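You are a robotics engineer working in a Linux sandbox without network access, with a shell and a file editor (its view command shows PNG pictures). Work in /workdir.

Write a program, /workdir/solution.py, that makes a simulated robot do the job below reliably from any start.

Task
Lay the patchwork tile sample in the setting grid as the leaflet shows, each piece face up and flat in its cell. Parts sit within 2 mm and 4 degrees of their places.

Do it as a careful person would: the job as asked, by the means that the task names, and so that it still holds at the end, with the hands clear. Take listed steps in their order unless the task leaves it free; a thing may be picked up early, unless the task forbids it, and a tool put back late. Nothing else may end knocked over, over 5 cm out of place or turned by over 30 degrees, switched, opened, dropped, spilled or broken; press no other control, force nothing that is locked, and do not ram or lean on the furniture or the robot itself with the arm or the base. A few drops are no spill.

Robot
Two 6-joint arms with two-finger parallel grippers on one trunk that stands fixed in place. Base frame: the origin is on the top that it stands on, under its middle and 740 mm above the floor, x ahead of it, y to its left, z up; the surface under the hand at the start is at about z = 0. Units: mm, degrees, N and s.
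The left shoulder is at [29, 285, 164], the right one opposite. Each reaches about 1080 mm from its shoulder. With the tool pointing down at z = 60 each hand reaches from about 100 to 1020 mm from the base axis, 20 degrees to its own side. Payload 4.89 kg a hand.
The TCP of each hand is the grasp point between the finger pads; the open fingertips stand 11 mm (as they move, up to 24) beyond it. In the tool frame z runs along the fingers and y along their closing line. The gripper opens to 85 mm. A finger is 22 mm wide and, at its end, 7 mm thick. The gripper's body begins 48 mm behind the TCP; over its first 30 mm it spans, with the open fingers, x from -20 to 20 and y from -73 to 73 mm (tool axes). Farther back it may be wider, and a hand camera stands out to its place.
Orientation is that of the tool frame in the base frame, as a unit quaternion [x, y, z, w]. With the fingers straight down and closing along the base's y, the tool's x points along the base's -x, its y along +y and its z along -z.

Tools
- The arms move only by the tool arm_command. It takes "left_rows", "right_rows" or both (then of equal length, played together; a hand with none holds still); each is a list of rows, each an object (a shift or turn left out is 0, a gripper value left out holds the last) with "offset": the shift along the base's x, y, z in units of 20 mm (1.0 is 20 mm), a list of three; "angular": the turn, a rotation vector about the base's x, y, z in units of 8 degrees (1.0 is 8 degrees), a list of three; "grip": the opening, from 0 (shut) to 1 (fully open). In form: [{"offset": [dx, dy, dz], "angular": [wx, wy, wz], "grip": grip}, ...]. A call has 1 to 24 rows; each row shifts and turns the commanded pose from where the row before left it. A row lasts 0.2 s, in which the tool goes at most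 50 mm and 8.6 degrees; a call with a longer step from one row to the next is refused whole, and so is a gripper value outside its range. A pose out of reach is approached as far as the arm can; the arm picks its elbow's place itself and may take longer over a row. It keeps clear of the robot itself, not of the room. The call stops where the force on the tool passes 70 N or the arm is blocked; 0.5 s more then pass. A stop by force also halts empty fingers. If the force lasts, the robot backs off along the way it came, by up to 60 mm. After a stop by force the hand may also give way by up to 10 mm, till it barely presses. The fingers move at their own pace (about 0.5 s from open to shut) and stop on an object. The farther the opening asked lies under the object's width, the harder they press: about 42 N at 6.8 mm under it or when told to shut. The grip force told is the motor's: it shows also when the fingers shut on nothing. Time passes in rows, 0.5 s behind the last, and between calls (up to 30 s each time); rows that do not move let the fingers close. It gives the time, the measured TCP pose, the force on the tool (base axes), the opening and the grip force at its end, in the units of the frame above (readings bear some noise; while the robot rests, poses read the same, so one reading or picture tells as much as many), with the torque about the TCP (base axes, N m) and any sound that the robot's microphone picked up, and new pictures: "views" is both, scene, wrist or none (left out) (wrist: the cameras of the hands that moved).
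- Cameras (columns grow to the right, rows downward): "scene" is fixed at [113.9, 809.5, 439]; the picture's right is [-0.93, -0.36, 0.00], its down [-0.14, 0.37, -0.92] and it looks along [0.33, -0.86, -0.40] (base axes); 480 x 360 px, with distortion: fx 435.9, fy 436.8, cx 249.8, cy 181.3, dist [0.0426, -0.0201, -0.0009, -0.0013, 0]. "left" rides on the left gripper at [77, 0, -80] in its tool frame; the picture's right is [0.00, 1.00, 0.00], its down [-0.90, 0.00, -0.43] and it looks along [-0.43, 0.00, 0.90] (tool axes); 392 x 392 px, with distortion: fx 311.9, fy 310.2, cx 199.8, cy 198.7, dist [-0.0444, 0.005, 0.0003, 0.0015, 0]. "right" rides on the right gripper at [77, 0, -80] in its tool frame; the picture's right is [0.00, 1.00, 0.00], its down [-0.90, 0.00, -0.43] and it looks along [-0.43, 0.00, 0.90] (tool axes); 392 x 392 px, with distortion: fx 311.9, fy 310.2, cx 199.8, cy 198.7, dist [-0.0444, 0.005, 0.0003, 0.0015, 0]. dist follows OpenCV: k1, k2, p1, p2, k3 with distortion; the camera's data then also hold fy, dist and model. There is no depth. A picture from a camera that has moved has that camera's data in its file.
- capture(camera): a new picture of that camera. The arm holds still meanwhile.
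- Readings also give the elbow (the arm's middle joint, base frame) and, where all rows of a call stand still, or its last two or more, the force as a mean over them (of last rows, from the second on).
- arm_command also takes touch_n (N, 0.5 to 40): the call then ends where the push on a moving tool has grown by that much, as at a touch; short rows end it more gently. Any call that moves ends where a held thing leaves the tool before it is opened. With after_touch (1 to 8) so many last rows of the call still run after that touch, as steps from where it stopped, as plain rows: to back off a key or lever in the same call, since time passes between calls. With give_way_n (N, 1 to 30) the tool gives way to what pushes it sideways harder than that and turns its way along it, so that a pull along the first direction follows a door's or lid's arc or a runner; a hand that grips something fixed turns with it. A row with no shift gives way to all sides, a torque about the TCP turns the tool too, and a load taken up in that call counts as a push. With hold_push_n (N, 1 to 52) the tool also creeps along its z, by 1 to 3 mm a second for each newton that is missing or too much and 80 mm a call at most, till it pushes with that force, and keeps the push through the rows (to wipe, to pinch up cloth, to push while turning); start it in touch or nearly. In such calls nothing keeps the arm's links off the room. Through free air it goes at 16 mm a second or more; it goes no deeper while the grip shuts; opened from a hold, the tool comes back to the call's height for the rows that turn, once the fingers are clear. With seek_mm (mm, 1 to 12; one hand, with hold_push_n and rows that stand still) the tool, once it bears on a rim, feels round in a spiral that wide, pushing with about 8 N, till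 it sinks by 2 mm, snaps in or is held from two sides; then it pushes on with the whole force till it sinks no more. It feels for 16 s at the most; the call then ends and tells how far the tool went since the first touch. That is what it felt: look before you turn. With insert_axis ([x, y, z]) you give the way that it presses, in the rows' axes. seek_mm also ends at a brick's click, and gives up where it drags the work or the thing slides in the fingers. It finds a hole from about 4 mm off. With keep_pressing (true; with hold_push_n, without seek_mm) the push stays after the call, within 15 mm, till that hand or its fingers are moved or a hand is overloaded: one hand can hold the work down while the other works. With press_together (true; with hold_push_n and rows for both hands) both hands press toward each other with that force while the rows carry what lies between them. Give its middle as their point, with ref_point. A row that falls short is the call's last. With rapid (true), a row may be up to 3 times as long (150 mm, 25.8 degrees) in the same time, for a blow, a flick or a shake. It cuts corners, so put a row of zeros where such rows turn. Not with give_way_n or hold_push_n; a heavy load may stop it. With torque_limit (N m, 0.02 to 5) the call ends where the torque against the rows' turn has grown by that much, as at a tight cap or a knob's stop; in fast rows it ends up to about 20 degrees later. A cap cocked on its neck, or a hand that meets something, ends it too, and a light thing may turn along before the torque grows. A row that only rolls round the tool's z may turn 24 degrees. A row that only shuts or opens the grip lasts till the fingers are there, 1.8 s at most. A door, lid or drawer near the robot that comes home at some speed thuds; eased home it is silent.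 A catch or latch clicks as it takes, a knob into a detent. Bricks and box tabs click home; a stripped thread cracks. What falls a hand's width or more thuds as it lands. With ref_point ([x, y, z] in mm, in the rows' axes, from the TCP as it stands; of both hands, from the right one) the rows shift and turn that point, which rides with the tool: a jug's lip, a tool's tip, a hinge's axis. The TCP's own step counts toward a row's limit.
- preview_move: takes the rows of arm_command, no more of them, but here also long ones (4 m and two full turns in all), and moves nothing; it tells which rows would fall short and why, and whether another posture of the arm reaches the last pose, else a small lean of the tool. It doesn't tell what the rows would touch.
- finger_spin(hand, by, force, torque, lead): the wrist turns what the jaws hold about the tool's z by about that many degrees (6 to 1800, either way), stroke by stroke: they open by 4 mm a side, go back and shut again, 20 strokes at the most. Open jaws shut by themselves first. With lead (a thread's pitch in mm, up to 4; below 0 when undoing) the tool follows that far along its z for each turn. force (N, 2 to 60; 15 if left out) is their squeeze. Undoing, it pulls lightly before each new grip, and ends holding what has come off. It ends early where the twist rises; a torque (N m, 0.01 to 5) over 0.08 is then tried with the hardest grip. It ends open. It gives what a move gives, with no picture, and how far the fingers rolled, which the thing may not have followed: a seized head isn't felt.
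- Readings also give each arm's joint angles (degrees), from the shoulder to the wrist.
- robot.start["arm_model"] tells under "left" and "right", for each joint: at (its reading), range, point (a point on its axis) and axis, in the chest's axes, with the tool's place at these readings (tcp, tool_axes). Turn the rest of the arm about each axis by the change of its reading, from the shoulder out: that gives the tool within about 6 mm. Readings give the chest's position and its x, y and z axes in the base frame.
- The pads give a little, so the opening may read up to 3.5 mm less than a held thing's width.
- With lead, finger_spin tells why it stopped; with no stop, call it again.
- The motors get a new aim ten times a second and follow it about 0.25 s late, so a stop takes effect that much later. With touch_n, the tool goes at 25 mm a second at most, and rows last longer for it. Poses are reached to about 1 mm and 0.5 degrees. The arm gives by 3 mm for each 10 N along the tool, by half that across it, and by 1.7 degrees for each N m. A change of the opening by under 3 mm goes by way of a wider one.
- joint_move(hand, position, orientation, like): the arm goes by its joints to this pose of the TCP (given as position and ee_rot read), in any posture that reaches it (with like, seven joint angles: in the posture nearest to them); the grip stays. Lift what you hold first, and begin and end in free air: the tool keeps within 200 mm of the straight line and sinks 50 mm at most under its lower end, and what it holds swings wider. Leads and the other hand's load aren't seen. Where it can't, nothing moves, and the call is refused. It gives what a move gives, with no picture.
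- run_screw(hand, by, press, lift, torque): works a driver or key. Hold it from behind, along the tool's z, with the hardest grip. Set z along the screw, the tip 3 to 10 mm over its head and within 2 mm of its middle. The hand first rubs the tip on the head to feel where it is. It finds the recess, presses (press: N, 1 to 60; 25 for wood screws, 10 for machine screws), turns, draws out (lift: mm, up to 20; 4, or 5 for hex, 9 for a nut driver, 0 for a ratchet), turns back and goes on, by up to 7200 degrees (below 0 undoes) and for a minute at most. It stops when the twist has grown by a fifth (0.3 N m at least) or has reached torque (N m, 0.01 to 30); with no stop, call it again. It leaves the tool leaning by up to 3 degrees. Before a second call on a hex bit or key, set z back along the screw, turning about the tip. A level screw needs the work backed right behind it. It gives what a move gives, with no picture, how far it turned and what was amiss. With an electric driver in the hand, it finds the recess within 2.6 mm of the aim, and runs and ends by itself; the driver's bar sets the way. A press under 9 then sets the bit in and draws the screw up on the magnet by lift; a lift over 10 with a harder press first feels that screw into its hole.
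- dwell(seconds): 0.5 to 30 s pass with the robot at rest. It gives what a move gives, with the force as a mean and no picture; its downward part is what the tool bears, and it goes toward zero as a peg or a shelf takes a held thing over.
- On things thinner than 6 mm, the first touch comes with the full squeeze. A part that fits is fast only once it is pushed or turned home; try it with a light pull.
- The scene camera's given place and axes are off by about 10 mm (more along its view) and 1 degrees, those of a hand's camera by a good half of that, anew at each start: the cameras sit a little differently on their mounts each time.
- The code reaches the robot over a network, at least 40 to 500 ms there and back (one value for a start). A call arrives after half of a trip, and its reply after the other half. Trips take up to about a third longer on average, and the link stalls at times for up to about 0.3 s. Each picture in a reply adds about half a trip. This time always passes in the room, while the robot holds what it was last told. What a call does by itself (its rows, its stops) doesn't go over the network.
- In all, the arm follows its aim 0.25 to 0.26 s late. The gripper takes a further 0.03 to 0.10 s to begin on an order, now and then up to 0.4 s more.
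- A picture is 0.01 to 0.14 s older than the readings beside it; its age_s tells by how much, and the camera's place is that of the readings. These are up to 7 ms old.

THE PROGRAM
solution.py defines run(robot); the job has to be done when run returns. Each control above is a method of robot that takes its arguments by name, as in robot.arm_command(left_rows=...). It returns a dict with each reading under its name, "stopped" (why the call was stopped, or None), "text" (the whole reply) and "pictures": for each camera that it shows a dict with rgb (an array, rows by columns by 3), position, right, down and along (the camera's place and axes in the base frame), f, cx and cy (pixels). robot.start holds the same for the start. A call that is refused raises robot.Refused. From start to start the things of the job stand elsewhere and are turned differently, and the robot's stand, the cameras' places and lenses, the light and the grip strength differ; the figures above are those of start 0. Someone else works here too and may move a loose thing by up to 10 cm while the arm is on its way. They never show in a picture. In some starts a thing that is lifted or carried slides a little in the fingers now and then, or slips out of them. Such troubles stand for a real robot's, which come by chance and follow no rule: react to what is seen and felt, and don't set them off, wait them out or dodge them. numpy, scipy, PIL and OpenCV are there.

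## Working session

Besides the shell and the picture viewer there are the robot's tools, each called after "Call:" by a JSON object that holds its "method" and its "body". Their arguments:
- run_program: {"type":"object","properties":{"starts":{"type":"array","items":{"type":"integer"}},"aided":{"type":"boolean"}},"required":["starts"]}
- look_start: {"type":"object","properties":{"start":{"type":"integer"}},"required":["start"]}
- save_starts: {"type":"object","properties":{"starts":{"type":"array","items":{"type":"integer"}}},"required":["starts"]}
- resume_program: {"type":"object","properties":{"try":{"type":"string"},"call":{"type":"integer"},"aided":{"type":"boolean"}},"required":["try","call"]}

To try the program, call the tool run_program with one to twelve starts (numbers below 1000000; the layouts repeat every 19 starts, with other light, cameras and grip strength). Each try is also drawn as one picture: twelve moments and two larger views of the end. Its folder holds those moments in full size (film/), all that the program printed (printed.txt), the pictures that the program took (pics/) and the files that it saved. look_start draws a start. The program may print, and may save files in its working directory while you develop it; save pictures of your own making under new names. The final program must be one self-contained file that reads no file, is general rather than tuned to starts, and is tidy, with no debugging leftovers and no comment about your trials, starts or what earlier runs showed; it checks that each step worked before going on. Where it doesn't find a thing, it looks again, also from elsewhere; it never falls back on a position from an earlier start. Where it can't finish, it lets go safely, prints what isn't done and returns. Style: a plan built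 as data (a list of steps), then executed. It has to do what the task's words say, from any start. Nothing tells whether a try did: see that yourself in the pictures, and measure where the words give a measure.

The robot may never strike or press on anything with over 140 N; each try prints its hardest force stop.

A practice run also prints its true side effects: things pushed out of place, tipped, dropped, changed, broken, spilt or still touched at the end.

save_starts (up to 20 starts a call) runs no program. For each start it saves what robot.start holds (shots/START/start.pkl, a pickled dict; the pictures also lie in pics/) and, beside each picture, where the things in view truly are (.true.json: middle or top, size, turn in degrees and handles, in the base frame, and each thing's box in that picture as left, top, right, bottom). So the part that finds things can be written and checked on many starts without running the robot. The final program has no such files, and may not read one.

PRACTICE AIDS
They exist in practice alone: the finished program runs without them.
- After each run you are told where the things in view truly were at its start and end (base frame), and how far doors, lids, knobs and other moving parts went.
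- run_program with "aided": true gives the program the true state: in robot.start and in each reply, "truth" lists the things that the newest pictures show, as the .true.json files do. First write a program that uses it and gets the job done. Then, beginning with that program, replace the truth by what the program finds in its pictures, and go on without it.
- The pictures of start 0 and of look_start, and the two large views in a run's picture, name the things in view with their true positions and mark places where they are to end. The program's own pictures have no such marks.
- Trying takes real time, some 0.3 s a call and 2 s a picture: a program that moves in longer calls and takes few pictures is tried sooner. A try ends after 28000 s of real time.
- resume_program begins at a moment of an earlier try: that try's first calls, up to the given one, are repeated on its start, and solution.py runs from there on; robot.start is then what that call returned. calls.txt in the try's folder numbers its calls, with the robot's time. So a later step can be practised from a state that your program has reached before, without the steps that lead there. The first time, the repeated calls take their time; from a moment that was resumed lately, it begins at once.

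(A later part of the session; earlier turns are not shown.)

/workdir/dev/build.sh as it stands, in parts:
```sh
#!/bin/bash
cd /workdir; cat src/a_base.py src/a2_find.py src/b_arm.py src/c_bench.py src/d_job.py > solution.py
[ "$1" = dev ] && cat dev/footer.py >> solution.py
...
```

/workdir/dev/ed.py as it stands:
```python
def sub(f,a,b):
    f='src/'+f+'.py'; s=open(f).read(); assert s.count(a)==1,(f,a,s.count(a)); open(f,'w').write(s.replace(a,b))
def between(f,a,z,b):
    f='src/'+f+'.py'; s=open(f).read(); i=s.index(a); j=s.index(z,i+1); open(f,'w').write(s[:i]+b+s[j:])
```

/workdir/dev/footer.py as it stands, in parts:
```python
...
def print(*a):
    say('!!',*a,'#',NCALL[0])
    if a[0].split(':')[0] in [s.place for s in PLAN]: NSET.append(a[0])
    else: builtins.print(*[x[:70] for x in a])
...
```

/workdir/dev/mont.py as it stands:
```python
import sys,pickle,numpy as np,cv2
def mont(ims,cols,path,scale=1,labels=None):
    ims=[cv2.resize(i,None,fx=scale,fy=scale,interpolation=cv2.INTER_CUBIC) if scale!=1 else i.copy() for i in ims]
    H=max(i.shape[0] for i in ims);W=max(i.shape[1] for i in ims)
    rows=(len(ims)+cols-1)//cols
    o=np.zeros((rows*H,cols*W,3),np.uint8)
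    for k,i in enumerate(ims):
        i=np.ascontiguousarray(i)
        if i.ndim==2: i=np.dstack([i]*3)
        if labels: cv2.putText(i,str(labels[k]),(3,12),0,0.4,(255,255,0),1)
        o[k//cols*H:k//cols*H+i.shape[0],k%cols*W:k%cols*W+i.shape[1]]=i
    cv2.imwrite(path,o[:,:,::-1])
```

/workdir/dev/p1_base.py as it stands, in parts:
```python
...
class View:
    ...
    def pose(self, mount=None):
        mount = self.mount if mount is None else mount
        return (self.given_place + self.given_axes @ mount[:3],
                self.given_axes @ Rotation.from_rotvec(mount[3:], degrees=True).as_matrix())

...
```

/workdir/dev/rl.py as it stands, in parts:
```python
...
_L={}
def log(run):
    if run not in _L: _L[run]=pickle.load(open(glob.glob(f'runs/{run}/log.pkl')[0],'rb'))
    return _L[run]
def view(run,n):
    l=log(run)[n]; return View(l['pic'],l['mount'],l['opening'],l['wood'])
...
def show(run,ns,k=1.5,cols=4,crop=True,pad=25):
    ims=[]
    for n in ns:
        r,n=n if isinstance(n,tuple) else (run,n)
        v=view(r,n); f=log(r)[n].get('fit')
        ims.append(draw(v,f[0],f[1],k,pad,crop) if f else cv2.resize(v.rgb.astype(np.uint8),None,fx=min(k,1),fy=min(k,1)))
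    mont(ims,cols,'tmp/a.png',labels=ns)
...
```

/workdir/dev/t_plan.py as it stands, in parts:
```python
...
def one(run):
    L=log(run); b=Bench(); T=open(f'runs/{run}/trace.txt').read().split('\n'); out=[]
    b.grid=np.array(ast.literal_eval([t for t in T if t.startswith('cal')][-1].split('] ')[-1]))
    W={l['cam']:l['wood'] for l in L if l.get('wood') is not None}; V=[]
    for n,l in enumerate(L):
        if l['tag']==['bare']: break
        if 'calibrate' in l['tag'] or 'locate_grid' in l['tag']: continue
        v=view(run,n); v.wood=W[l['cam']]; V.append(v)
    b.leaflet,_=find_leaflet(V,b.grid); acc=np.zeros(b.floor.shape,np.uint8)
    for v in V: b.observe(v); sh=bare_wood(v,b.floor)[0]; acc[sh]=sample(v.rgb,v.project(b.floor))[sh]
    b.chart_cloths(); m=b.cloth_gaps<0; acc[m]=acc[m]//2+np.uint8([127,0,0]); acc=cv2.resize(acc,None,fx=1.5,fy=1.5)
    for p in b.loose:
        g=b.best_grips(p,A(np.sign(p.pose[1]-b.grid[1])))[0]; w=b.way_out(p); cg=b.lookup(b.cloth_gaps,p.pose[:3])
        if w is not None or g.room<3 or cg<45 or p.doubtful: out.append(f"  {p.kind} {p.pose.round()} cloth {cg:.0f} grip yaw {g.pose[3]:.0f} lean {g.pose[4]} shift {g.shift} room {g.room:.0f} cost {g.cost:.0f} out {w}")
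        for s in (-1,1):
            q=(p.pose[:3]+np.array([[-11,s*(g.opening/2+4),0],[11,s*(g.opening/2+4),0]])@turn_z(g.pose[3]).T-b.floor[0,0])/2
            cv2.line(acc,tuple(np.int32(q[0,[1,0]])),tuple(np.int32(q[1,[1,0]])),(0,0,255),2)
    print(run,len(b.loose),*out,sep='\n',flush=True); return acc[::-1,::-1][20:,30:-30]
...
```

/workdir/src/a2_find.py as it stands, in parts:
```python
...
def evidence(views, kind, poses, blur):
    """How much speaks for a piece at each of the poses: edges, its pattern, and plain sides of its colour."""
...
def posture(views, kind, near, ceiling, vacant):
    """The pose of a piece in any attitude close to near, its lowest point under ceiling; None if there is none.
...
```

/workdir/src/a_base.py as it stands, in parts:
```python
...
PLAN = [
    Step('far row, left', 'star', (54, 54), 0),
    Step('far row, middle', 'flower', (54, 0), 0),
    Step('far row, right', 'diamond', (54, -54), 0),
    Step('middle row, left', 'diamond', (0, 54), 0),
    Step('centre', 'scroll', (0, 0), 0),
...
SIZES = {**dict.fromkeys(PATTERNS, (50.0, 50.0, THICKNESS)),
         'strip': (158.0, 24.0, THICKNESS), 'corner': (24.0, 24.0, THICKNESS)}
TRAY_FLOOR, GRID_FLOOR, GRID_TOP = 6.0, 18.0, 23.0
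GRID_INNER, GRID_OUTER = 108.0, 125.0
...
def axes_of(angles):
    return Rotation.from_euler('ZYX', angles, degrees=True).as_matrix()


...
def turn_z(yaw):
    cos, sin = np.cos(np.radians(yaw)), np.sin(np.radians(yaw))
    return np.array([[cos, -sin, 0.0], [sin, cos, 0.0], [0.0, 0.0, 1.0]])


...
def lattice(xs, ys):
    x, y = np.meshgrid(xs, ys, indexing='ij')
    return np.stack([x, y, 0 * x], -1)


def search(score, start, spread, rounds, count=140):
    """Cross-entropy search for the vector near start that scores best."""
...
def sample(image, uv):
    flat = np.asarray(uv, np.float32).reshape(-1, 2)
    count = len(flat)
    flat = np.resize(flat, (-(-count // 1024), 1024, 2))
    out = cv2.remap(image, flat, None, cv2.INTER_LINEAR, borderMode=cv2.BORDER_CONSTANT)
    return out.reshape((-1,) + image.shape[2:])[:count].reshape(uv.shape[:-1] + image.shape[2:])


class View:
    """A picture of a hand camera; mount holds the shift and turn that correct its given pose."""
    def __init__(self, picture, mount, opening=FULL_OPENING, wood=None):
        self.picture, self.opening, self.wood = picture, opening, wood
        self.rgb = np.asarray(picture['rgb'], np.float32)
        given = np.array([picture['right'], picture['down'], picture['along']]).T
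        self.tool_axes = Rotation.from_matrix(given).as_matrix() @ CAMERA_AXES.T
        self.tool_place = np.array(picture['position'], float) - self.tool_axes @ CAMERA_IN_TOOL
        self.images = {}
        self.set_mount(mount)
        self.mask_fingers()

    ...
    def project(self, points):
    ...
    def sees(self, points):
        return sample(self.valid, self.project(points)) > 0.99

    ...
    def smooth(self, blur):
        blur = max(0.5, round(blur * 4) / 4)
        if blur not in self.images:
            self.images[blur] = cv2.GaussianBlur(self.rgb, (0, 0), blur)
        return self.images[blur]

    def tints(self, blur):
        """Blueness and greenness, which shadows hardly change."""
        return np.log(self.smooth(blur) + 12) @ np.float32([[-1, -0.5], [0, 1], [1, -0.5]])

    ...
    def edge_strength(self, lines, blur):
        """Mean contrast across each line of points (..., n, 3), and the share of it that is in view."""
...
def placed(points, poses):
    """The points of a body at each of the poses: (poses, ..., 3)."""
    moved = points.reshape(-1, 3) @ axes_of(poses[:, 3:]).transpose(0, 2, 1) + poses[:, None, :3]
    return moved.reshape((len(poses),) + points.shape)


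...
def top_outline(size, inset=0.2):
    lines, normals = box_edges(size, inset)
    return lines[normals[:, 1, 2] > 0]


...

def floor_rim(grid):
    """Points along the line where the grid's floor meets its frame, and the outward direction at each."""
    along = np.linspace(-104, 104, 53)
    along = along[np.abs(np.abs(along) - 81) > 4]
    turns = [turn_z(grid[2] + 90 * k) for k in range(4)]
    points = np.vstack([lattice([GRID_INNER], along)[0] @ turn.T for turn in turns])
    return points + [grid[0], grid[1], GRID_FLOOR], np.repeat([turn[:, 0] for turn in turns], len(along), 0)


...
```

```bash
cd /workdir; cat > tmp/q.py <<'E'
import sys;sys.path.insert(0,'dev')
from rl import *
L=log('022_start17')
for n in (30,31,32,33,34,35,36,37,41,42,43,44,45,46,47):
    print(n,L[n]['cam'],L[n]['pose'],[(t['name'][:8],np.round(t['centre']).tolist(),t.get('tilt')) for t in L[n]['truth'] if 'flower' in t['name']])
E
python3 tmp/q.py; ls runs/022_start17/film | head -20; sed -n 10,16p runs/022_start17/trace.txt | cut -c1-200
```

```text
30 left [352.7   47.8   65.    -0.11  -0.    -0.11] [('flower t', [202.0, 369.0, 13.0], 0)]
31 left [353.2   48.6   90.4   -0.11   0.23   0.11] [('flower t', [202.0, 369.0, 13.0], 0)]
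32 left [111.8  117.2  130.4  -62.52   0.12   0.2 ] [('flower t', [112.0, 119.0, 7.0], 0), ('flower t', [202.0, 369.0, 13.0], 0)]
33 left [111.8  119.2   60.3  -62.93   0.22   0.14] [('flower t', [112.0, 119.0, 7.0], 0), ('flower t', [202.0, 369.0, 13.0], 0)]
34 left [  90.4    90.9   155.4  -125.04   25.69   -0.06] [('flower t', [121.0, 140.0, 25.0], 90), ('flower t', [202.0, 369.0, 13.0], 0)]
35 left [139.7   99.1  155.7  -35.47  25.58  -0.05] [('flower t', [121.0, 140.0, 25.0], 90), ('flower t', [202.0, 369.0, 13.0], 0)]
36 left [194.5   74.3  274.4   -0.28  25.65  -0.18] [('flower t', [121.0, 140.0, 25.0], 90), ('flower t', [202.0, 369.0, 13.0], 0)]
37 left [297.6  300.2  269.2    0.23  39.88  -0.04] [('flower t', [121.0, 140.0, 25.0], 90), ('flower t', [202.0, 369.0, 13.0], 0)]
41 left [150.5  225.5   86.4  -65.13  54.9   -0.16] [('flower t', [202.0, 369.0, 13.0], 0)]
42 left [261.1  347.1   86.9  -20.42  54.86  -0.35] [('flower t', [202.0, 369.0, 13.0], 0)]
43 left [253.5  510.4   86.6   25.06  55.17   0.06] [('flower t', [202.0, 369.0, 13.0], 0)]
44 left [227.2   59.5  149.3    0.05  40.24   0.14] [('flower t', [121.0, 140.0, 25.0], 90), ('flower t', [202.0, 369.0, 13.0], 0)]
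45 left [314.8  474.3  264.7   -0.12  25.29  -0.03] [('flower t', [202.0, 369.0, 13.0], 0)]
46 left [536.4  344.8  179.3    0.     0.11   0.  ] [('flower t', [202.0, 369.0, 13.0], 0)]
47 left [401.4   54.1  207.2   -0.12   9.64  -0.01] [('flower t', [202.0, 369.0, 13.0], 0)]
00_0s.png
01_43s.png
02_68s.png
03_141s.png
04_179s.png
05_260s.png
06_336s.png
07_497s.png
08_623s.png
09_856s.png
10_1018s.png
11_1164s.png
 top 32.1
LAID far row, left t 273 # 108
 grip flower left [111.8 118.1  25.6 -62.7   0.    0. ] turn -90 shift 0 open 63 sq True room 22 cost 0.1 legs 2 # 109
    confirm pic 32 [111.4 119.8  14.9  27.2   0.    0. ] 1.75 err [-0.6  0.8  0.9  0.2]
    confirm pic 33 [111.5 119.7  15.   27.2   0.    0. ] 1.7 err [-0.5  0.7  1.   0.2]
 took [111.8 119.3  14.   27.2   0.    0. ] 1.7 w 49.9 err [-0.2  0.3  0.   0.2]
DROPPED flower wild [111.7 119.4]
```

```bash
cd /workdir; grep -v "^    confirm\|^    put_in\|^ top 3[12]" runs/022_start5/trace.txt | awk '/LAID right border/{f=1} f'| cut -c1-175 | head -130
```

```text
LAID right border t 2354 # 805
 grip strip right [ 381.8 -315.2   30.8   -2.6    0.     0. ] turn -180 shift 0 open 37 sq True room 68 cost 0.0 legs 2 # 806
 took [ 381.4 -314.1   20.   177.4    0.     0. ] 1.53 w 23.6 err [-0.6 -0.1  0.   0.4]
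    seat pic 174 [256.   43.3  35.   91.1  -4.6   1.3] 1.74 err [-0.2 -1.1  1.1  0.1]
 top 34.5
  stir [255.   45.7  58.3  90.2   0.1  -0.2] [254.   46.5  58.6  88.9  -0.1  -0.2]
    seat pic 175 [255.5  44.6  34.6  91.   -3.8   1.5] 1.75 err [-0.7 -1.   0.6  0. ]
 top 34.7
  stir [255.5  44.8  58.5  90.2   0.4   0.1] [255.2  43.9  58.3  89.2  -0.1   0.2]
    seat pic 176 [255.9  44.4  34.4  91.1  -3.8   0.4] 1.76 err [-0.1 -1.2  0.4  0.1]
 top 34.6
  stir [255.3  44.8  58.4  90.2   0.1  -0.2] [255.2  43.2  58.1  89.2  -0.2  -0.2]
    seat pic 177 [256.1  43.5  34.7  91.1  -4.2   0.5] 1.75 err [ 0.  -1.   0.7  0.1]
 top 34.6
  stir [255.3  44.4  58.4  90.2   0.1  -0.2] [255.4  43.4  58.4  89.5  -0.1   0.1]
!! near border: the strip piece does not sink into its cell # 860
 study strip True [256.   45.6  35.4  91.4  -0.   -4.3] 1.0 pic 180 err [0.5 0.6 1.4 0.4]
    seat pic 181 [255.7  46.3  33.9  90.9   0.    0. ] 1.45 err [-0.3  1.3 -0.1 -0.1]
 top 34.7
  stir [255.4  44.7  58.5  90.2   0.2   0. ] [255.   42.9  58.4  89.4  -0.2   0.1]
    seat pic 182 [255.8  42.4  34.8  90.8  -3.7   3.2] 1.75 err [-0.6 -1.2  0.8 -0.2]
 top 34.7
  stir [255.8  44.9  58.5  89.8   0.2   0.1] [254.3  45.8  58.4  89.4  -0.2   0.2]
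    seat pic 183 [255.4  43.9  34.7  91.4  -4.1  -2.4] 1.76 err [-0.3 -0.6  0.8  0.4]
 top 34.5
  stir [255.6  44.1  58.3  90.1   0.    0. ] [256.1  43.3  58.3  88.7  -0.1   0.1]
    seat pic 184 [255.8  43.6  34.7  90.9  -4.3   1.8] 1.75 err [-0.5 -0.8  0.8 -0.1]
 top 34.7
  stir [255.1  44.6  58.5  90.    0.4  -0.1] [255.5  42.9  58.2  89.4  -0.1   0.2]
!! near border: the strip piece does not sink into its cell # 909
 study strip True [256.   44.1  34.4  91.   -1.4  -1.3] 1.0 pic 187 err [0.1 0.2 0.4 0. ]
 grip strip right [256.   44.1  46.3  91.    0.    0. ] turn 0 shift 0 open 31 sq True room -10 cost 51.9 legs 1 # 919
  touched [256.3  38.5  51.   90.7   0.    0. ] [256.9  39.8  55.3  91.    0.1  -0.2] stopped in row 4 (right hand): the force on the tool changed by as much as was asked; the
!! near border: the fingers did not close on the strip piece alone # 927
 study strip True [256.   44.7  34.8  91.6  -0.6  -3.7] 1.5 pic 192 err [ 0.5 -0.2  0.8  0.6]
 grip strip right [256.   45.9  51.1  91.6  10.    0. ] turn 0 shift 0 open 32 sq True room -10 cost 67.6 legs 1 # 938
  touched [255.9  45.1  53.   91.   10.    0. ] [255.8  45.5  56.9  90.7  10.1   0.1] stopped in row 5 (right hand): the force on the tool changed by as much as was asked; the
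 took [255.9  43.9  36.7  91.    0.    0. ] 1.23 w 23.8 err [-0.1 -1.1  2.7 -0. ]
DROPPED strip  [254.7  63.6]
!! near border: the strip piece slipped from the fingers # 951
  strangers pic 195 [(255, 59, 36, 90, -9, 1, 1.3), (254, 64, 34, 91, 0, 0, 1.1)]
 study strip True [254.4  62.6  34.7  91.4  -2.5  -4.5] 1.34 pic 198 err [-0.1 -0.1 -0.3  0.4]
 top 34.8
  stir [255.   63.3  58.6   1.3  -0.1  -0. ] [255.9  46.7  58.    0.    0.1   0.5]
 drag strip [  0.7 -17.8   0.   -1.3   0.    0. ]
 study strip True [255.5  46.1  36.   91.3   0.   -2.9] 1.34 pic 201 err [-0.1  0.1  2.   0.3]
    seat pic 202 [255.3  46.8  34.   90.8   0.    0. ] 1.66 err [-0.7  0.8  0.  -0.2]
 top 34.6
  stir [254.6  44.   58.4  90.2   0.2  -0.2] [254.9  41.6  58.1  89.4  -0.2   0.1]
    seat pic 203 [255.6  42.5  34.6  90.9  -4.2   2.4] 1.75 err [-0.7 -0.9  0.6 -0.1]
 top 34.8
  stir [254.7  45.3  58.6  90.2   0.3  -0.2] [254.3  46.3  58.4  89.4   0.    0. ]
    seat pic 204 [255.8  44.9  34.8  91.1  -3.5   1.1] 1.75 err [-0.3 -0.7  0.8  0.1]
 top 34.6
  stir [255.8  45.1  58.4  90.2   0.3  -0.2] [255.2  42.9  58.3  89.3   0.    0. ]
    seat pic 205 [255.6  46.2  34.   91.3   0.    0. ] 1.42 err [-0.4  1.2 -0.   0.3]
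 top 34.7
  stir [255.   45.3  58.5  90.2   0.1   0.1] [256.9  40.1  55.9  88.9   0.1   0.1]
!! near border: the strip piece does not sink into its cell # 1020
 study strip True [258.5  -0.   18.   90.7  -1.2  85.5] 1.34 pic 208 err [ -4.5 -39.1  -7.6  -0.3]
 grip strip right [250.6  -0.4  41.3  90.7   0.    0. ] turn 0 shift 0 open 23 sq False room 0 cost 47.7 legs 1 # 1030
  touched [250.6  -0.4  41.3  90.7   0.    0. ] [250.9  -0.8  56.1  90.8  -0.1   0.1] stopped in row 3 (right hand): the force on the tool changed by as much as was asked; the
!! near border: the fingers do not get down beside the strip piece # 1033
 study strip True [255.8  39.4  31.9  91.2  -0.   -0.8] 1.34 pic 211 err [-0.1  0.4 -0.1  0.2]
  stir [256.2  39.8  56.    1.3   0.3  -0.2] [255.5  43.7  55.7  -0.    0.2  -0.3]
 drag strip [-0.8  5.4  0.  -1.1  0.   0. ]
 study strip True [256.1  40.3  31.8  91.    0.    3.1] 1.34 pic 214 err [-0.3  0.3 -0.2 -0. ]
 grip strip right [256.1  40.3  43.7  91.    0.    0. ] turn 0 shift 0 open 32 sq True room -10 cost 57.3 legs 1 # 1061
  touched [256.2  38.   45.9  91.    0.    0. ] [256.1  38.7  55.2  90.6   0.1   0.2] stopped in row 4 (right hand): the force on the tool changed by as much as was asked; the
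!! near border: the fingers do not get down beside the strip piece # 1067
 study strip True [256.   40.2  32.1  91.2  -0.1   2.5] 1.07 pic 219 err [-0.3  0.2  0.1  0.2]
 grip strip right [256.   41.4  48.3  91.2  10.    0. ] turn 0 shift 0 open 32 sq True room -10 cost 65.8 legs 1 # 1078
  touched [255.6  40.5  49.1  90.8  10.    0. ] [256.8  42.2  56.7  91.   10.2   0.3] stopped in row 4 (right hand): the force on the tool changed by as much as was asked; the
!! near border: the fingers do not get down beside the strip piece # 1084
 study strip True [256.2  40.4  32.6  91.3   0.2  -0. ] 1.13 pic 224 err [0.2 0.4 0.6 0.3]
 grip strip right [256.2  40.4  47.5  91.3   0.    0. ] turn 0 shift 0 open 31 sq True room -10 cost 79.5 legs 1 # 1095
  touched [255.9  38.   49.   90.8   0.    0. ] [256.6  38.4  55.4  90.9   0.   -0.2] stopped in row 4 (right hand): the force on the tool changed by as much as was asked; the
!! near border: the fingers do not get down beside the strip piece # 1101
 study strip True [255.3  39.9  31.4  90.9  -0.6  -2.2] 1.27 pic 229 err [-0.4 -0.  -0.6 -0.1]
 grip strip right [255.3  41.1  47.6  90.9  10.    0. ] turn 0 shift 0 open 32 sq True room -9 cost 96.5 legs 1 # 1112
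  touched [255.8  40.7  49.4  90.7  10.    0. ] [256.8  41.7  56.9  90.4   9.8  -0. ] stopped in row 4 (right hand): the force on the tool changed by as much as was asked; the
!! near border: the fingers do not get down beside the strip piece # 1118
 study strip True [256.2  40.3  31.9  90.9   0.    2.8] 0.98 pic 234 err [-0.1  0.3 -0.1 -0.1]
 grip strip right [256.2  40.3  46.8  90.9   0.    0. ] turn 0 shift 0 open 32 sq True room -10 cost 113.4 legs 1 # 1129
  touched [255.8  38.1  48.6  90.9   0.    0. ] [255.7  38.1  55.4  90.9   0.1  -0.1] stopped in row 4 (right hand): the force on the tool changed by as much as was asked; the
!! near border: the fingers do not get down beside the strip piece # 1135
 study strip True [256.1  40.4  32.3  91.4  -0.1  -0.6] 1.25 pic 239 err [0.2 0.4 0.3 0.4]
 grip strip right [256.1  41.5  48.6  91.4  10.    0. ] turn 0 shift 0 open 31 sq True room -10 cost 120.9 legs 1 # 1146
  touched [255.7  40.6  49.4  90.8  10.    0. ] [255.5  42.2  56.6  90.7   9.7  -0. ] stopped in row 4 (right hand): the force on the tool changed by as much as was asked; the
!! near border: the fingers do not get down beside the strip piece # 1152
 study strip True [256.1  40.3  32.4  91.2   0.3  -0.1] 1.25 pic 244 err [0.1 0.2 0.4 0.2]
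 grip strip right [255.3  77.7  49.1  91.2  20.    0. ] turn 0 shift 35 open 31 sq False room -9 cost 133.4 legs 1 # 1163
  touched [254.7  78.1  48.7  91.4  20.    0. ] [254.7  81.6  57.5  91.3  20.2  -0.3] stopped in row 4 (right hand): the force on the tool changed by as much as was asked; the
!! near border: the fingers do not get down beside the strip piece # 1169
 study strip True [257.3  -4.   31.6  90.9  -1.    4.2] 1.59 pic 249 err [  0.7 -43.9  -0.3  -0.1]
 grip strip right [ 257.2  -67.8   47.3 -104.1   30.     0. ] turn -195 shift -60 open 44 sq False room -4 cost 151.1 legs 1 # 1180
!! near border: the strip piece is not where it was # 1183
  strangers pic 251 [(255, 39, 34, 90, 0, 0, 1.6), (256, 36, 39, 90, 0, 0, 1.2)]
 study strip True [256.3  40.3  31.5  91.   -0.1   3. ] 1.64 pic 254 err [-0.1  0.3 -0.5  0. ]
    seat pic 255 [255.8  39.   32.4  91.1  -2.4   1.7] 1.75 err [-0.4 -0.7  0.4  0.1]
LAID near border t 3606 # 1204
 grip corner right [ 290.3 -189.9   28.9   16.     0.     0. ] turn 0 shift 0 open 37 sq True room 19 cost 0.1 legs 2 # 1205
 top 20.1
 took [ 291.  -189.5   20.1   17.1    0.     0. ] 1.65 w 24.1 err [-1.  -0.5  0.1  1.1]
DROPPED corner  [339.6 -85.5]
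!! far left corner: the corner piece slipped from the fingers # 1221
 grip corner right [ 335.4 -193.    28.    19.6    0.     0. ] turn 0 shift 0 open 37 sq True room 83 cost 0.0 legs 1 # 1222
 top 20.1
 took [ 336.  -192.5   20.1   20.2    0.     0. ] 1.74 w 24.0 err [-1.  -0.5  0.1  0.2]
    seat pic 261 [443.4 138.   33.1   1.1   0.    0. ] 1.9 err [-0.6 -0.   1.1  0.1]
LAID far left corner t 3703 # 1247
 grip corner right [  91.7 -260.5   29.8  149.    40.     0. ] turn 90 shift 0 open 37 sq False room 3 cost 16.1 legs 2 # 1248
 took [  96.7 -261.6    9.7   58.4    0.     0. ] 1.58 w 23.9 err [-246.3 -168.6  -15.3  -28.6] TILT 69
  astray right [166.  -76.7  52.9 148.5  40.1   0.1] [171.3 -79.6  45.3 148.5  40.1  -0. ] None
!! far right corner: the right arm stopped short (None) # 1264
  astray right [139.2 -59.9  90.  148.5  40.1  -0. ] [171.4 -79.6  45.3 148.5  40.1   0.1] None
!! far right corner: the right arm stopped short (None) # 1265
  astray right [139.3 -59.8  90.  148.5  40.1   0.1] [171.4 -79.5  45.3 148.5  40.1  -0. ] None
!! far right corner: the right arm stopped short (None) # 1266
  astray right [139.3 -59.8  90.  148.5  40.1  -0. ] [171.4 -79.6  45.3 148.5  40.1   0.1] None
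!! far right corner: the right arm stopped short (None) # 1267
  astray right [139.3 -59.8  90.  148.5  40.1   0.1] [171.4 -79.5  45.3 148.5  40.1   0.1] None
!! far right corner: the right arm stopped short (None) # 1268
  astray right [139.3 -59.7  90.  148.5  40.1   0.1] [171.4 -79.6  45.3 148.5  40.1   0.1] None
!! far right corner: the right arm stopped short (None) # 1269
  astray right [139.3 -59.8  90.  148.5  40.1   0.1] [171.4 -79.5  45.3 148.5  40.1  -0. ] None
!! far right corner: the right arm stopped short (None) # 1270
  astray right [139.3 -59.8  90.  148.5  40.1  -0. ] [171.4 -79.6  45.3 148.5  40.1   0.1] None
!! far right corner: the right arm stopped short (None) # 1271
  astray right [139.3 -59.8  90.  148.5  40.1   0.1] [171.4 -79.5  45.3 148.5  40.1  -0. ] None
```

```bash
cd /workdir; cat > tmp/q.py <<'E'
import sys;sys.path.insert(0,'dev')
from rl import *
L=log('022_start5')
last=None
for n,l in enumerate(L):
    g=[t for t in l.get('truth',[]) if 'grid' in t['name']]
    if g:
        s=str({k:g[0][k] for k in g[0] if k in('centre','top','yaw','size')})
        if s!=last: print(n,l['tag'],s); last=s
print([n for n,l in enumerate(L) if 'calibrate' in l['tag']])
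L=log('019_start0')
print([(n,l['tag'][-1]) for n,l in enumerate(L)][-8:])
show('022_start5',[1,('022_start7',103),('022_start13',119),('019_start0',len(L)-1),34,35,36,('022_start17',36)],1,4,False)
E
python3 tmp/q.py
```

```text
[1, 2, 3, 4, 5, 6, 7, 8, 14, 15, 16, 17, 18, 19, 20, 21]
[(134, 'find'), (135, 'find'), (136, 'find'), (137, 'find'), (138, 'find'), (139, 'find'), (140, '_verdict'), (141, '_verdict')]
```

View /workdir/tmp/a.png

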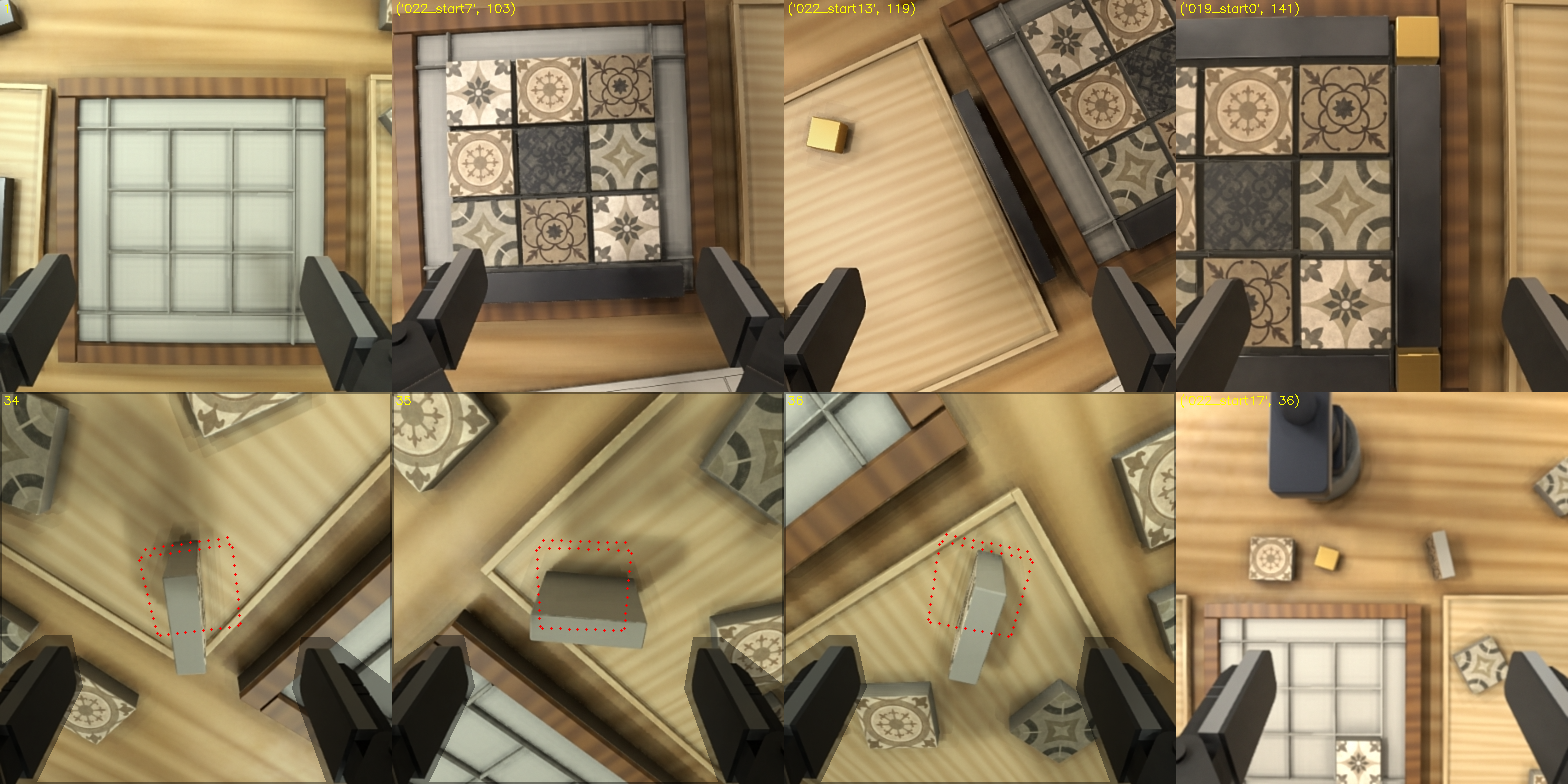

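```bash
cd /workdir; export OMP_NUM_THREADS=1 OPENBLAS_NUM_THREADS=1; cat > tmp/q.py <<'E'
import sys;sys.path.insert(0,'dev')
from rl import *
import os,rl
def ratio(v,pose):
    size=SIZES['strip']
    inside = lattice(*[np.linspace(-1, 1, int(side / 4)) * (side / 2 - 4) for side in size[:2]])
    inside = placed(inside, pose[None])[0]; ok=v.sees(inside)
    if ok.mean()<.6: return None
    c=sample(v.smooth(1),v.project(inside[ok]))
    t=v.tints(1.5); wood=(np.linalg.norm((t-v.wood)*[1,2.5],axis=-1)<.2)&(v.valid>0)
    w=np.median(v.rgb[...,0][wood]) if wood.sum()>500 else np.nan
    return np.median(c[:,0])/w, np.median(c[:,0])/np.percentile(v.rgb[::8,::8,0],75)
R=[];G=[]
for run in sorted(os.listdir('runs')):
    if run[:3] not in('017','019','020','022') or not os.path.exists(f'runs/{run}/log.pkl'): continue
    L=log(run); grid=None
    for ln in open(f'runs/{run}/trace.txt'):
        if ln.startswith('cal'): grid=eval(ln[ln.rindex('['):])
    r=[];g=[]
    for n,l in enumerate(L):
        if 'pic' not in l or l['wood'] is None or n%2: continue
        v=view(run,n); S=[t for t in l['truth'] if 'border' in t['name'] and 'centre' in t]
        for t in S:
            if t.get('tilt',0)<3:
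                q=ratio(v,np.r_[np.array(t['centre'])+[0,0,7],t['yaw']+(90 if t['size'][0]<100 else 0),0,0])
                if q and np.linalg.norm(v.place-t['centre'])<450: r.append(q)
        for st in PLAN[9:13]:
            c=np.r_[np.array(grid[:2])+st.cell,18,st.turn,0,0]
            if all(np.hypot(*(np.array(t['centre'])-c[:3])[:2])>30 for t in S):
                q=ratio(v,c)
                if q: g.append(q)
    if r and g: print(run,len(r),np.nanpercentile(r,[5,50,90,97,100],axis=0).T.ravel(),'groove',len(g),np.nanpercentile(g,[0,5,50],axis=0).T.ravel())
    rl._L.clear()
E
python3 tmp/q.py 2>&1 | grep -v Warn
```

```text
017_start1 34 [0.25 0.36 0.56 0.84 1.15 0.22 0.33 0.53 0.8  1.06] groove 39 [0.3  0.43 0.71 0.27 0.42 0.67]
017_start10 16 [0.27 0.38 0.59 0.67 0.74 0.25 0.36 0.56 0.61 0.64] groove 13 [0.81 0.92 1.15 0.76 0.83 0.95]
017_start12 16 [0.3  0.42 0.69 0.8  0.88 0.27 0.38 0.64 0.75 0.83] groove 12 [0.77 0.89 1.19 0.67 0.74 0.9 ]
017_start2 11 [0.3  0.66 1.   1.13 1.19 0.29 0.63 0.9  0.93 0.94] groove 17 [0.76 0.86 1.   0.69 0.71 0.89]
017_start4 14 [0.27 0.39 0.74 0.88 0.97 0.24 0.37 0.69 0.77 0.82] groove 22 [0.94 0.95 1.13 0.77 0.83 0.9 ]
017_start6 16 [0.32 0.37 0.52 0.57 0.58 0.29 0.34 0.48 0.52 0.53] groove 9 [0.74 0.81 1.23 0.68 0.74 1.04]
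017_start9 18 [0.24 0.37 0.5  0.52 0.52 0.22 0.34 0.47 0.5  0.5 ] groove 25 [0.87 0.91 1.08 0.8  0.82 0.94]
019_start0 23 [0.32 0.45 0.59 0.6  0.63 0.24 0.37 0.52 0.57 0.57] groove 19 [0.84 0.88 1.3  0.75 0.84 0.93]
019_start1 15 [0.33 0.4  0.59 0.62 0.64 0.31 0.37 0.53 0.57 0.59] groove 11 [0.75 0.82 1.14 0.69 0.77 1.  ]
019_start10 20 [0.26 0.38 0.6  0.62 0.65 0.25 0.36 0.52 0.56 0.56] groove 9 [0.81 0.84 1.08 0.77 0.78 0.84]
019_start11 16 [0.35 0.41 0.57 0.72 0.82 0.33 0.37 0.53 0.64 0.7 ] groove 17 [0.94 0.94 1.15 0.78 0.81 1.01]
019_start17 20 [0.3  0.38 0.57 0.63 0.64 0.29 0.36 0.53 0.58 0.62] groove 16 [0.76 0.9  1.14 0.7  0.79 0.95]
019_start2 15 [0.31 0.39 0.56 0.58 0.59 0.28 0.37 0.51 0.52 0.53] groove 8 [0.74 0.81 1.16 0.66 0.74 1.02]
019_start4 12 [0.34 0.4  0.49 0.66 0.74 0.3  0.38 0.45 0.61 0.69] groove 26 [0.91 0.95 1.08 0.84 0.85 0.9 ]
019_start9 17 [0.31 0.39 0.66 0.72 0.74 0.28 0.36 0.6  0.66 0.67] groove 13 [0.76 0.85 1.2  0.67 0.73 0.93]
020_start0 29 [0.29 0.37 0.53 0.64 0.98 0.28 0.36 0.5  0.58 0.9 ] groove 28 [0.6  0.65 0.97 0.63 0.66 0.9 ]
020_start13 27 [0.26 0.28 0.53 0.57 0.57 0.25 0.26 0.5  0.52 0.55] groove 25 [0.78 0.93 1.07 0.69 0.78 0.92]
020_start3 16 [0.29 0.49 0.67 0.72 0.72 0.28 0.44 0.57 0.62 0.66] groove 31 [0.62 0.76 0.95 0.53 0.7  0.89]
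020_start7 33 [0.25 0.44 0.55 0.66 0.67 0.23 0.4  0.52 0.61 0.62] groove 42 [0.65 0.67 1.05 0.57 0.64 0.98]
022_start13 45 [0.29 0.38 0.74 0.93 1.08 0.28 0.34 0.67 0.88 1.  ] groove 70 [0.61 0.67 0.84 0.59 0.63 0.81]
022_start17 14 [0.31 0.5  0.85 0.94 0.96 0.31 0.48 0.78 0.91 0.95] groove 31 [0.65 0.81 1.18 0.61 0.78 0.95]
022_start5 96 [0.3  0.4  0.64 0.85 1.19 0.27 0.38 0.57 0.81 1.02] groove 47 [0.55 0.6  1.   0.51 0.54 0.83]
022_start7 25 [0.37 0.57 0.83 0.96 0.98 0.34 0.49 0.68 0.96 0.97] groove 88 [0.52 0.6  1.   0.46 0.51 0.9 ]
```

```bash
cd /workdir; export OMP_NUM_THREADS=1 OPENBLAS_NUM_THREADS=1; cat dev/drops.py dev/t_post.py; cat > tmp/q2.py <<'E'
import sys;sys.path.insert(0,'dev')
from rl import *
run='022_start5'
for ns,near in (((34,35,36),[261.9,235.5,14,46.1,0,0]),((38,39,40),[251.1,223.8,14,46.2,0,0]),((42,43,44),[245.8,237.5,14,46.8,0,0])):
    V=[view(run,n) for n in ns]
    t=[t for t in log(run)[ns[0]]['truth'] if 'star' in t['name'] and t['tilt']>10][0]; print(t)
    c=np.array(t['centre'],float)
    for roll in (90,-90):
        a=np.array([46,0,roll]); p=np.r_[c+7*axes_of(a)[:,2],a]
        b,s=search(lambda P:evidence(V,'star',P,.8),p,np.array([1,1,1,1,1,1.]),6); print(roll,b,s,[evidence([v],'star',b[None],.8) for v in V])
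    print(posture(V,'star',np.array(near,float),20,lambda p:np.ones(p.shape[:-1],bool)))
E
python3 tmp/q2.py
```

```text
import sys;sys.path.insert(0,'dev')
from rl import *
def cases():
    out=[]
    for s in (0,3,7,13):
        run=f'020_start{s}'; D={}
        for n,l in enumerate(log(run)):
            if 'study' in l: k,kind,t,c=l['study']; D.setdefault(k,dict(run=run,k=k,kind=kind,t=t,c=c,ns=[]))['ns'].append(n)
        out+=D.values()
    return out
if __name__=='__main__':
    C=cases(); ims=[];lab=[]
    for i,c in enumerate(C):
        v=view(c['run'],c['ns'][len(c['ns'])//2]); u=np.int32(v.project(np.array(c['t']['centre']))); r=110 if c['kind']=='strip' else 70
        im=np.pad(v.rgb.astype(np.uint8),((r,r),(r,r),(0,0)))[u[1]:u[1]+2*r,u[0]:u[0]+2*r]
        ims.append(cv2.resize(im,(150,150))); lab.append(f"{i} {c['kind'][:4]} {c['t']['tilt']} n{len(c['ns'])}")
    mont(ims,9,'tmp/a.png',labels=lab)
import sys,time;sys.path.insert(0,'dev')
from drops import *
from multiprocessing import Pool
C=cases()
for a in sys.argv[1:]:
    if '=' in a: k,v=a.split('='); P[k]=float(v)
sel=[int(a) for a in sys.argv[1:] if a.isdigit()] or range(len(C))
def one(i):
    c=C[i]; t=c['t']; vs=[view(c['run'],n) for n in c['ns']]; t0=time.time()
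    rng=np.random.default_rng(i)
    place=np.r_[np.array(t['centre'])+np.r_[rng.normal(size=2)*5,0],t['yaw']+90+rng.normal()*3,0,0]
    p,e=posture(vs,c['kind'],place,33)
    m=middle_of(SIZES[c['kind']],p)-t['centre']; tilt=np.degrees(np.arccos(axes_of(p[3:])[2,2]))
    if c['kind'] not in FACES: tilt=min(tilt,180-tilt)
    bad=np.linalg.norm(m)>3.5 or abs(tilt-t['tilt'])>10
    return p,bad,f"{i} {c['kind']} {t['tilt']} got {tilt:.0f} miss {m.round(1)} ev {e:.2f} {time.time()-t0:.0f}s",e,np.linalg.norm(m)
with Pool(2) as pool: R=pool.map(one,sel,1)
pickle.dump(dict(zip(sel,[r[0] for r in R])),open('tmp/post.pkl','wb'))
for r in R:
    if r[1]: print(r[2])
for kinds in (FACES,['strip'],['corner']):
    g=[r for r,i in zip(R,sel) if not r[1] and C[i]['kind'] in kinds]
    if g: print(list(kinds)[0],len(g),'ev',np.sort([r[3] for r in g])[[0,len(g)//2,-1]],'miss',np.mean([r[4] for r in g]).round(1),g[0][2].split()[-1])
{'name': 'star tile', 'centre': [264.0, 238.0, 31.0], 'size': [50.0, 50.0, 14.0], 'yaw': -44.0, 'tilt': 90, 'foot_top_z': [6.0, 56.0]}
90 [268.43 233.31  30.76  43.04  -0.55  90.6 ] 0.3662935645606163 [array([0.3]), array([0.33]), array([0.47])]
-90 [259.   243.53  31.22  42.92  -0.65 -89.57] 0.43353356643192575 [array([0.29]), array([0.49]), array([0.51])]
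None
{'name': 'star tile', 'centre': [264.0, 238.0, 31.0], 'size': [50.0, 50.0, 14.0], 'yaw': -44.0, 'tilt': 90, 'foot_top_z': [6.0, 56.0]}
90 [268.34 233.49  30.62  43.63  -0.16  90.91] 0.24658271753337138 [array([0.14]), array([0.32]), array([0.29])]
-90 [258.88 243.58  31.41  42.92  -0.53 -89.53] 0.3300427750950261 [array([0.18]), array([0.48]), array([0.33])]
None
{'name': 'star tile', 'centre': [264.0, 238.0, 31.0], 'size': [50.0, 50.0, 14.0], 'yaw': -44.0, 'tilt': 90, 'foot_top_z': [6.0, 56.0]}
90 [268.37 233.31  30.9   43.26  -0.24  90.01] 0.29672693437677894 [array([0.25]), array([0.28]), array([0.36])]
-90 [258.78 243.45  31.44  42.9   -0.36 -89.73] 0.3611286289387223 [array([0.23]), array([0.46]), array([0.39])]
None
```

```bash
cd /workdir; export OMP_NUM_THREADS=1 OPENBLAS_NUM_THREADS=1; cat > tmp/q.py <<'E'
import sys;sys.path.insert(0,'dev')
from rl import *
import os,rl
def track(view,grid,half,inner):
    lines=top_outline((2*half,2*half,5),0)
    if inner: lines=np.vstack([lines,top_outline((216,216,5),0)])
    def score(g,blur):
        P=np.zeros((len(g),6)); P[:,[0,1,3]]=g; P[:,2]=GRID_TOP
        s,seen=view.edge_strength(placed(lines,P),blur)
        return (np.log(1+5*s)*w).sum(1)/w.sum()
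    w=view.sees(placed(lines,np.r_[grid[:2],23,grid[2],0,0][None])[0]).mean(1)
    for blur,sp in ((3,4),(0.8,1)):
        grid,s=search(lambda g:score(g,blur),grid,np.array([sp,sp,sp/2.5]),8)
    return grid,s
rng=np.random.default_rng(0)
for run in sorted(os.listdir('runs')):
    if run[:3] not in('019','022') or not os.path.exists(f'runs/{run}/log.pkl'): continue
    L=log(run)
    for ln in open(f'runs/{run}/trace.txt'):
        if ln.startswith('cal'): grid=np.array(eval(ln[ln.rindex('['):]))
    M={l['cam']:l['mount'] for l in L if 'pic' in l}
    for cam in('left','right'):
        n=[n for n,l in enumerate(L) if 'calibrate' in l['tag'] and l['cam']==cam][0]
        bias=[np.array(eval(ln.split('] [')[1].replace(' ',',').join('[]').replace('[,','[').replace(',,,',',').replace(',,',',').replace(',]',']'))) for ln in open(f'runs/{run}/trace.txt') if ln.startswith('cal '+cam)][0]
        l=L[n]; v=View({**l['pic'],'position':l['pic']['position']+bias},M[cam])
        print(run,cam,*[np.r_[track(v,grid+rng.normal(size=3)*[3,3,1],h,i)[0]-grid] for h,i in((124,0),(125,0),(126,0),(125,1))], [round(track(v,grid,h,0)[1],2) for h in (123,124,125,126,127)])
    rl._L.clear()
E
python3 tmp/q.py 2>&1 | grep -v Warn
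```

```text
019_start0 left [ 0.9   0.23 -0.27] [-0.2  -0.05 -0.24] [-0.28 -0.08 -0.29] [-0.08 -0.   -0.24] [1.36, 1.12, 1.49, 1.52, 1.35]
019_start0 right [-17.8    0.4   -0.11] [-0.26  0.43  0.05] [-0.14 -0.29 -0.29] [-0.14  0.63  0.07] [1.67, 1.12, 1.36, 1.38, 1.31]
019_start1 left [0.44 0.85 0.39] [0.36 0.47 0.26] [ 0.21 -0.25 -0.11] [0.33 0.61 0.36] [1.44, 1.23, 1.56, 1.58, 1.47]
019_start1 right [16.69  0.58 -0.03] [ 16.06 -18.77  -1.  ] [-0.32 -0.38 -0.14] [-0.13  0.32  0.09] [1.59, 1.56, 1.49, 1.5, 1.45]
019_start10 left [16.94  1.26 -0.07] [17.43 -0.44 -0.01] [-0.13 -0.59 -0.12] [-0.   -0.1   0.13] [1.88, 1.45, 1.37, 1.38, 1.37]
019_start10 right [  1.42 -15.97  -1.05] [-0.25  0.13  0.07] [-0.18 -0.11 -0.11] [-0.2   0.24  0.06] [1.9, 1.07, 1.43, 1.47, 1.47]
019_start11 left [16.16  0.54  0.07] [-0.33  0.33  0.02] [-0.4  18.58 -0.22] [-0.42  0.37  0.02] [1.63, 1.17, 1.44, 1.48, 1.38]
019_start11 right [16.69  0.48 -0.03] [15.18 -0.09 -0.06] [-0.06 18.93 -0.19] [0.07 0.6  0.19] [1.68, 1.5, 1.46, 1.48, 1.32]
019_start17 left [0.18 0.5  0.09] [17.36  0.16 -0.09] [-0.11 -0.45 -0.29] [-0.14  0.01 -0.23] [1.8, 1.23, 1.48, 1.47, 1.38]
019_start17 right [-17.95   0.6   -0.11] [-0.27  0.32  0.14] [-0.13 -0.49 -0.24] [-0.24  0.47  0.16] [1.65, 1.14, 1.48, 1.52, 1.37]
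019_start2 left [0.07 0.34 0.15] [-0.3  -0.32 -0.27] [-0.29 -0.54 -0.22] [-0.33 -0.33 -0.35] [1.4, 1.26, 1.6, 1.57, 1.43]
019_start2 right [ 16.87 -17.59  -0.17] [16.98  0.16 -0.1 ] [-0.32 -0.34 -0.23] [-0.09  0.39  0.12] [1.7, 1.07, 1.41, 1.47, 1.39]
019_start4 left [0.04 0.34 0.29] [-0.22 -0.21 -0.04] [-0.21 -0.25 -0.05] [-0.24 -0.09 -0.01] [1.65, 1.22, 1.55, 1.54, 1.43]
019_start4 right [16.66  0.38 -0.14] [-18.87   0.24  -0.42] [ 0.02 -0.54 -0.1 ] [0.04 0.5  0.28] [1.65, 1.56, 1.54, 1.56, 1.44]
019_start9 left [16.58  0.75  0.09] [-0.1   0.43 -0.03] [-0.12 -0.12 -0.2 ] [-0.11  0.61  0.  ] [1.74, 1.29, 1.49, 1.46, 1.37]
019_start9 right [0.11 0.7  0.26] [-0.03  0.09  0.03] [-0.13 -0.46 -0.22] [-0.05  0.03 -0.06] [1.65, 1.16, 1.45, 1.47, 1.41]
022_start13 left [16.86 -0.43 -0.17] [17.67 -0.01  0.15] [-0.06 -0.18  0.08] [0.1  0.04 0.2 ] [1.46, 1.13, 1.6, 1.58, 1.45]
022_start13 right [16.87  0.16 -0.12] [-0.2   0.41  0.07] [-0.15 21.35 -0.12] [-0.15  0.55  0.18] [1.76, 1.1, 1.43, 1.42, 1.25]
022_start17 left [-0.17  0.24  0.03] [17.25  0.12  0.12] [-0.42 -0.76 -0.26] [-0.34 -0.02 -0.17] [1.82, 1.26, 1.5, 1.48, 1.37]
022_start17 right [-0.13  0.93  0.31] [17.65  0.76  0.17] [-0.14 -0.06 -0.12] [ -0.01 -18.33  -0.1 ] [1.7, 1.21, 1.48, 1.49, 1.37]
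022_start5 left [16.58  0.16 -0.3 ] [-0.27  0.25 -0.11] [-0.29 19.02 -0.31] [-0.22  0.42 -0.04] [1.4, 1.2, 1.57, 1.59, 1.49]
022_start5 right [ 16.59 -17.18  -0.27] [-0.21  0.45  0.13] [-0.37 -0.25 -0.11] [-0.19  0.6   0.14] [1.81, 1.06, 1.45, 1.52, 1.5]
022_start7 left [0.05 0.51 0.05] [ 0.16  0.16 -0.08] [18.95  0.01 -0.11] [ 0.14  0.02 -0.09] [1.83, 1.17, 1.52, 1.51, 1.46]
022_start7 right [-0.14  1.08  0.49] [0.13 0.59 0.17] [-0.09 -0.13 -0.14] [-0.14  0.43  0.  ] [1.4, 1.15, 1.44, 1.51, 1.27]
```

```bash
cd /workdir; export OMP_NUM_THREADS=1 OPENBLAS_NUM_THREADS=1; python3 - <<'E'
import sys;sys.path.insert(0,'dev')
from ed import *
sub('src/a_base.py','''def floor_rim(grid):''','''def follow_grid(before, start, after):
    """The grid's place in the view after, by the look of its frame at the place start in the view before."""
    def looks(view, grids, blur):
        poses = np.c_[grids[:, :2], np.full(len(grids), GRID_TOP), grids[:, 2], np.zeros((len(grids), 2))]
        uv = view.project(placed(frame[::1 if blur < 3 else 7], poses))
        return np.log(sample(view.smooth(blur), uv) + 12), sample(view.valid, uv)[..., None]

    def score(grids, blur):
        (known, shown), (colours, seen) = looks(before, start[None], blur), looks(after, grids, blur)
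        seen, change = seen * shown, colours - known
        change -= (change * seen).sum(1, keepdims=True) / (seen.sum(1, keepdims=True) + 1)
        return (np.maximum(0.1 - np.abs(change), 0) * seen).mean((1, 2)) / (0.1 * shown.mean())

    side = lattice(GRID_OUTER + np.array([-11, -7, -3, -1, 1, 3]), np.linspace(-120, 120, 60)).reshape(-1, 3)
    frame = np.vstack([side @ turn_z(90 * k) for k in range(4)])
    shifts = np.arange(-104, 105, 4)
    trials = start + np.array([(x, y, yaw) for x in shifts for y in shifts for yaw in range(-14, 15, 2)])
    grid = trials[np.concatenate([score(part, 3) for part in np.array_split(trials, 20)]).argmax()]
    return search(lambda grids: score(grids, 1), grid, np.array([1.5, 1.5, 0.7]), 10)


def floor_rim(grid):''')
E
cat > tmp/q.py <<'E'
import sys,time;sys.path.insert(0,'dev')
from rl import *
import os,rl,re
for run in ('019_start0','019_start9','022_start5','022_start7','022_start13'):
    L=log(run); ref={}
    M={l['cam']:l['mount'] for l in L if 'pic' in l}
    for ln in open(f'runs/{run}/trace.txt'):
        if ln.startswith('cal'):
            cam=ln.split()[1]; P=[np.array(x.replace(',',' ').split(),float) for x in re.findall(r'\[(.*?)\]',ln)]
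            l=[l for l in L if 'calibrate' in l['tag'] and l['cam']==cam][0]
            ref[cam]=View({**l['pic'],'position':l['pic']['position']+P[1]},M[cam]),P[2]
    grid=P[2]; k=0
    for n,l in enumerate(L):
        if 'pic' not in l or n<27: continue
        v=view(run,n); pts=placed(top_outline((250,250,5),0),np.r_[grid[:2],23,0,0,0][None])[0]
        f=v.sees(pts).mean()
        if f>.5 and k<9:
            k+=1; t=time.time(); g,s=follow_grid(*ref[l['cam']],v); print(run,n,l['cam'],l['tag'][-1],round(f,2),g-grid,round(s,2),round(time.time()-t,1))
    rl._L.clear()
E
python3 tmp/q.py 2>&1 | grep -v Warn
```

```text
Traceback (most recent call last):
  File "/workdir/tmp/q.py", line 18, in <module>
    k+=1; t=time.time(); g,s=follow_grid(*ref[l['cam']],v); print(run,n,l['cam'],l['tag'][-1],round(f,2),g-grid,round(s,2),round(time.time()-t,1))
                             ^^^^^^^^^^^
NameError: name 'follow_grid' is not definedTraceback (most recent call last):
  File "<stdin>", line 3, in <module>
  File "/workdir/dev/ed.py", line 2, in sub
    f='src/'+f+'.py'; s=open(f).read(); assert s.count(a)==1,(f,a,s.count(a)); open(f,'w').write(s.replace(a,b))
                        ~~~~^^^
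FileNotFoundError: [Errno 2] No such file or directory: 'src/src/a_base.py.py'
```

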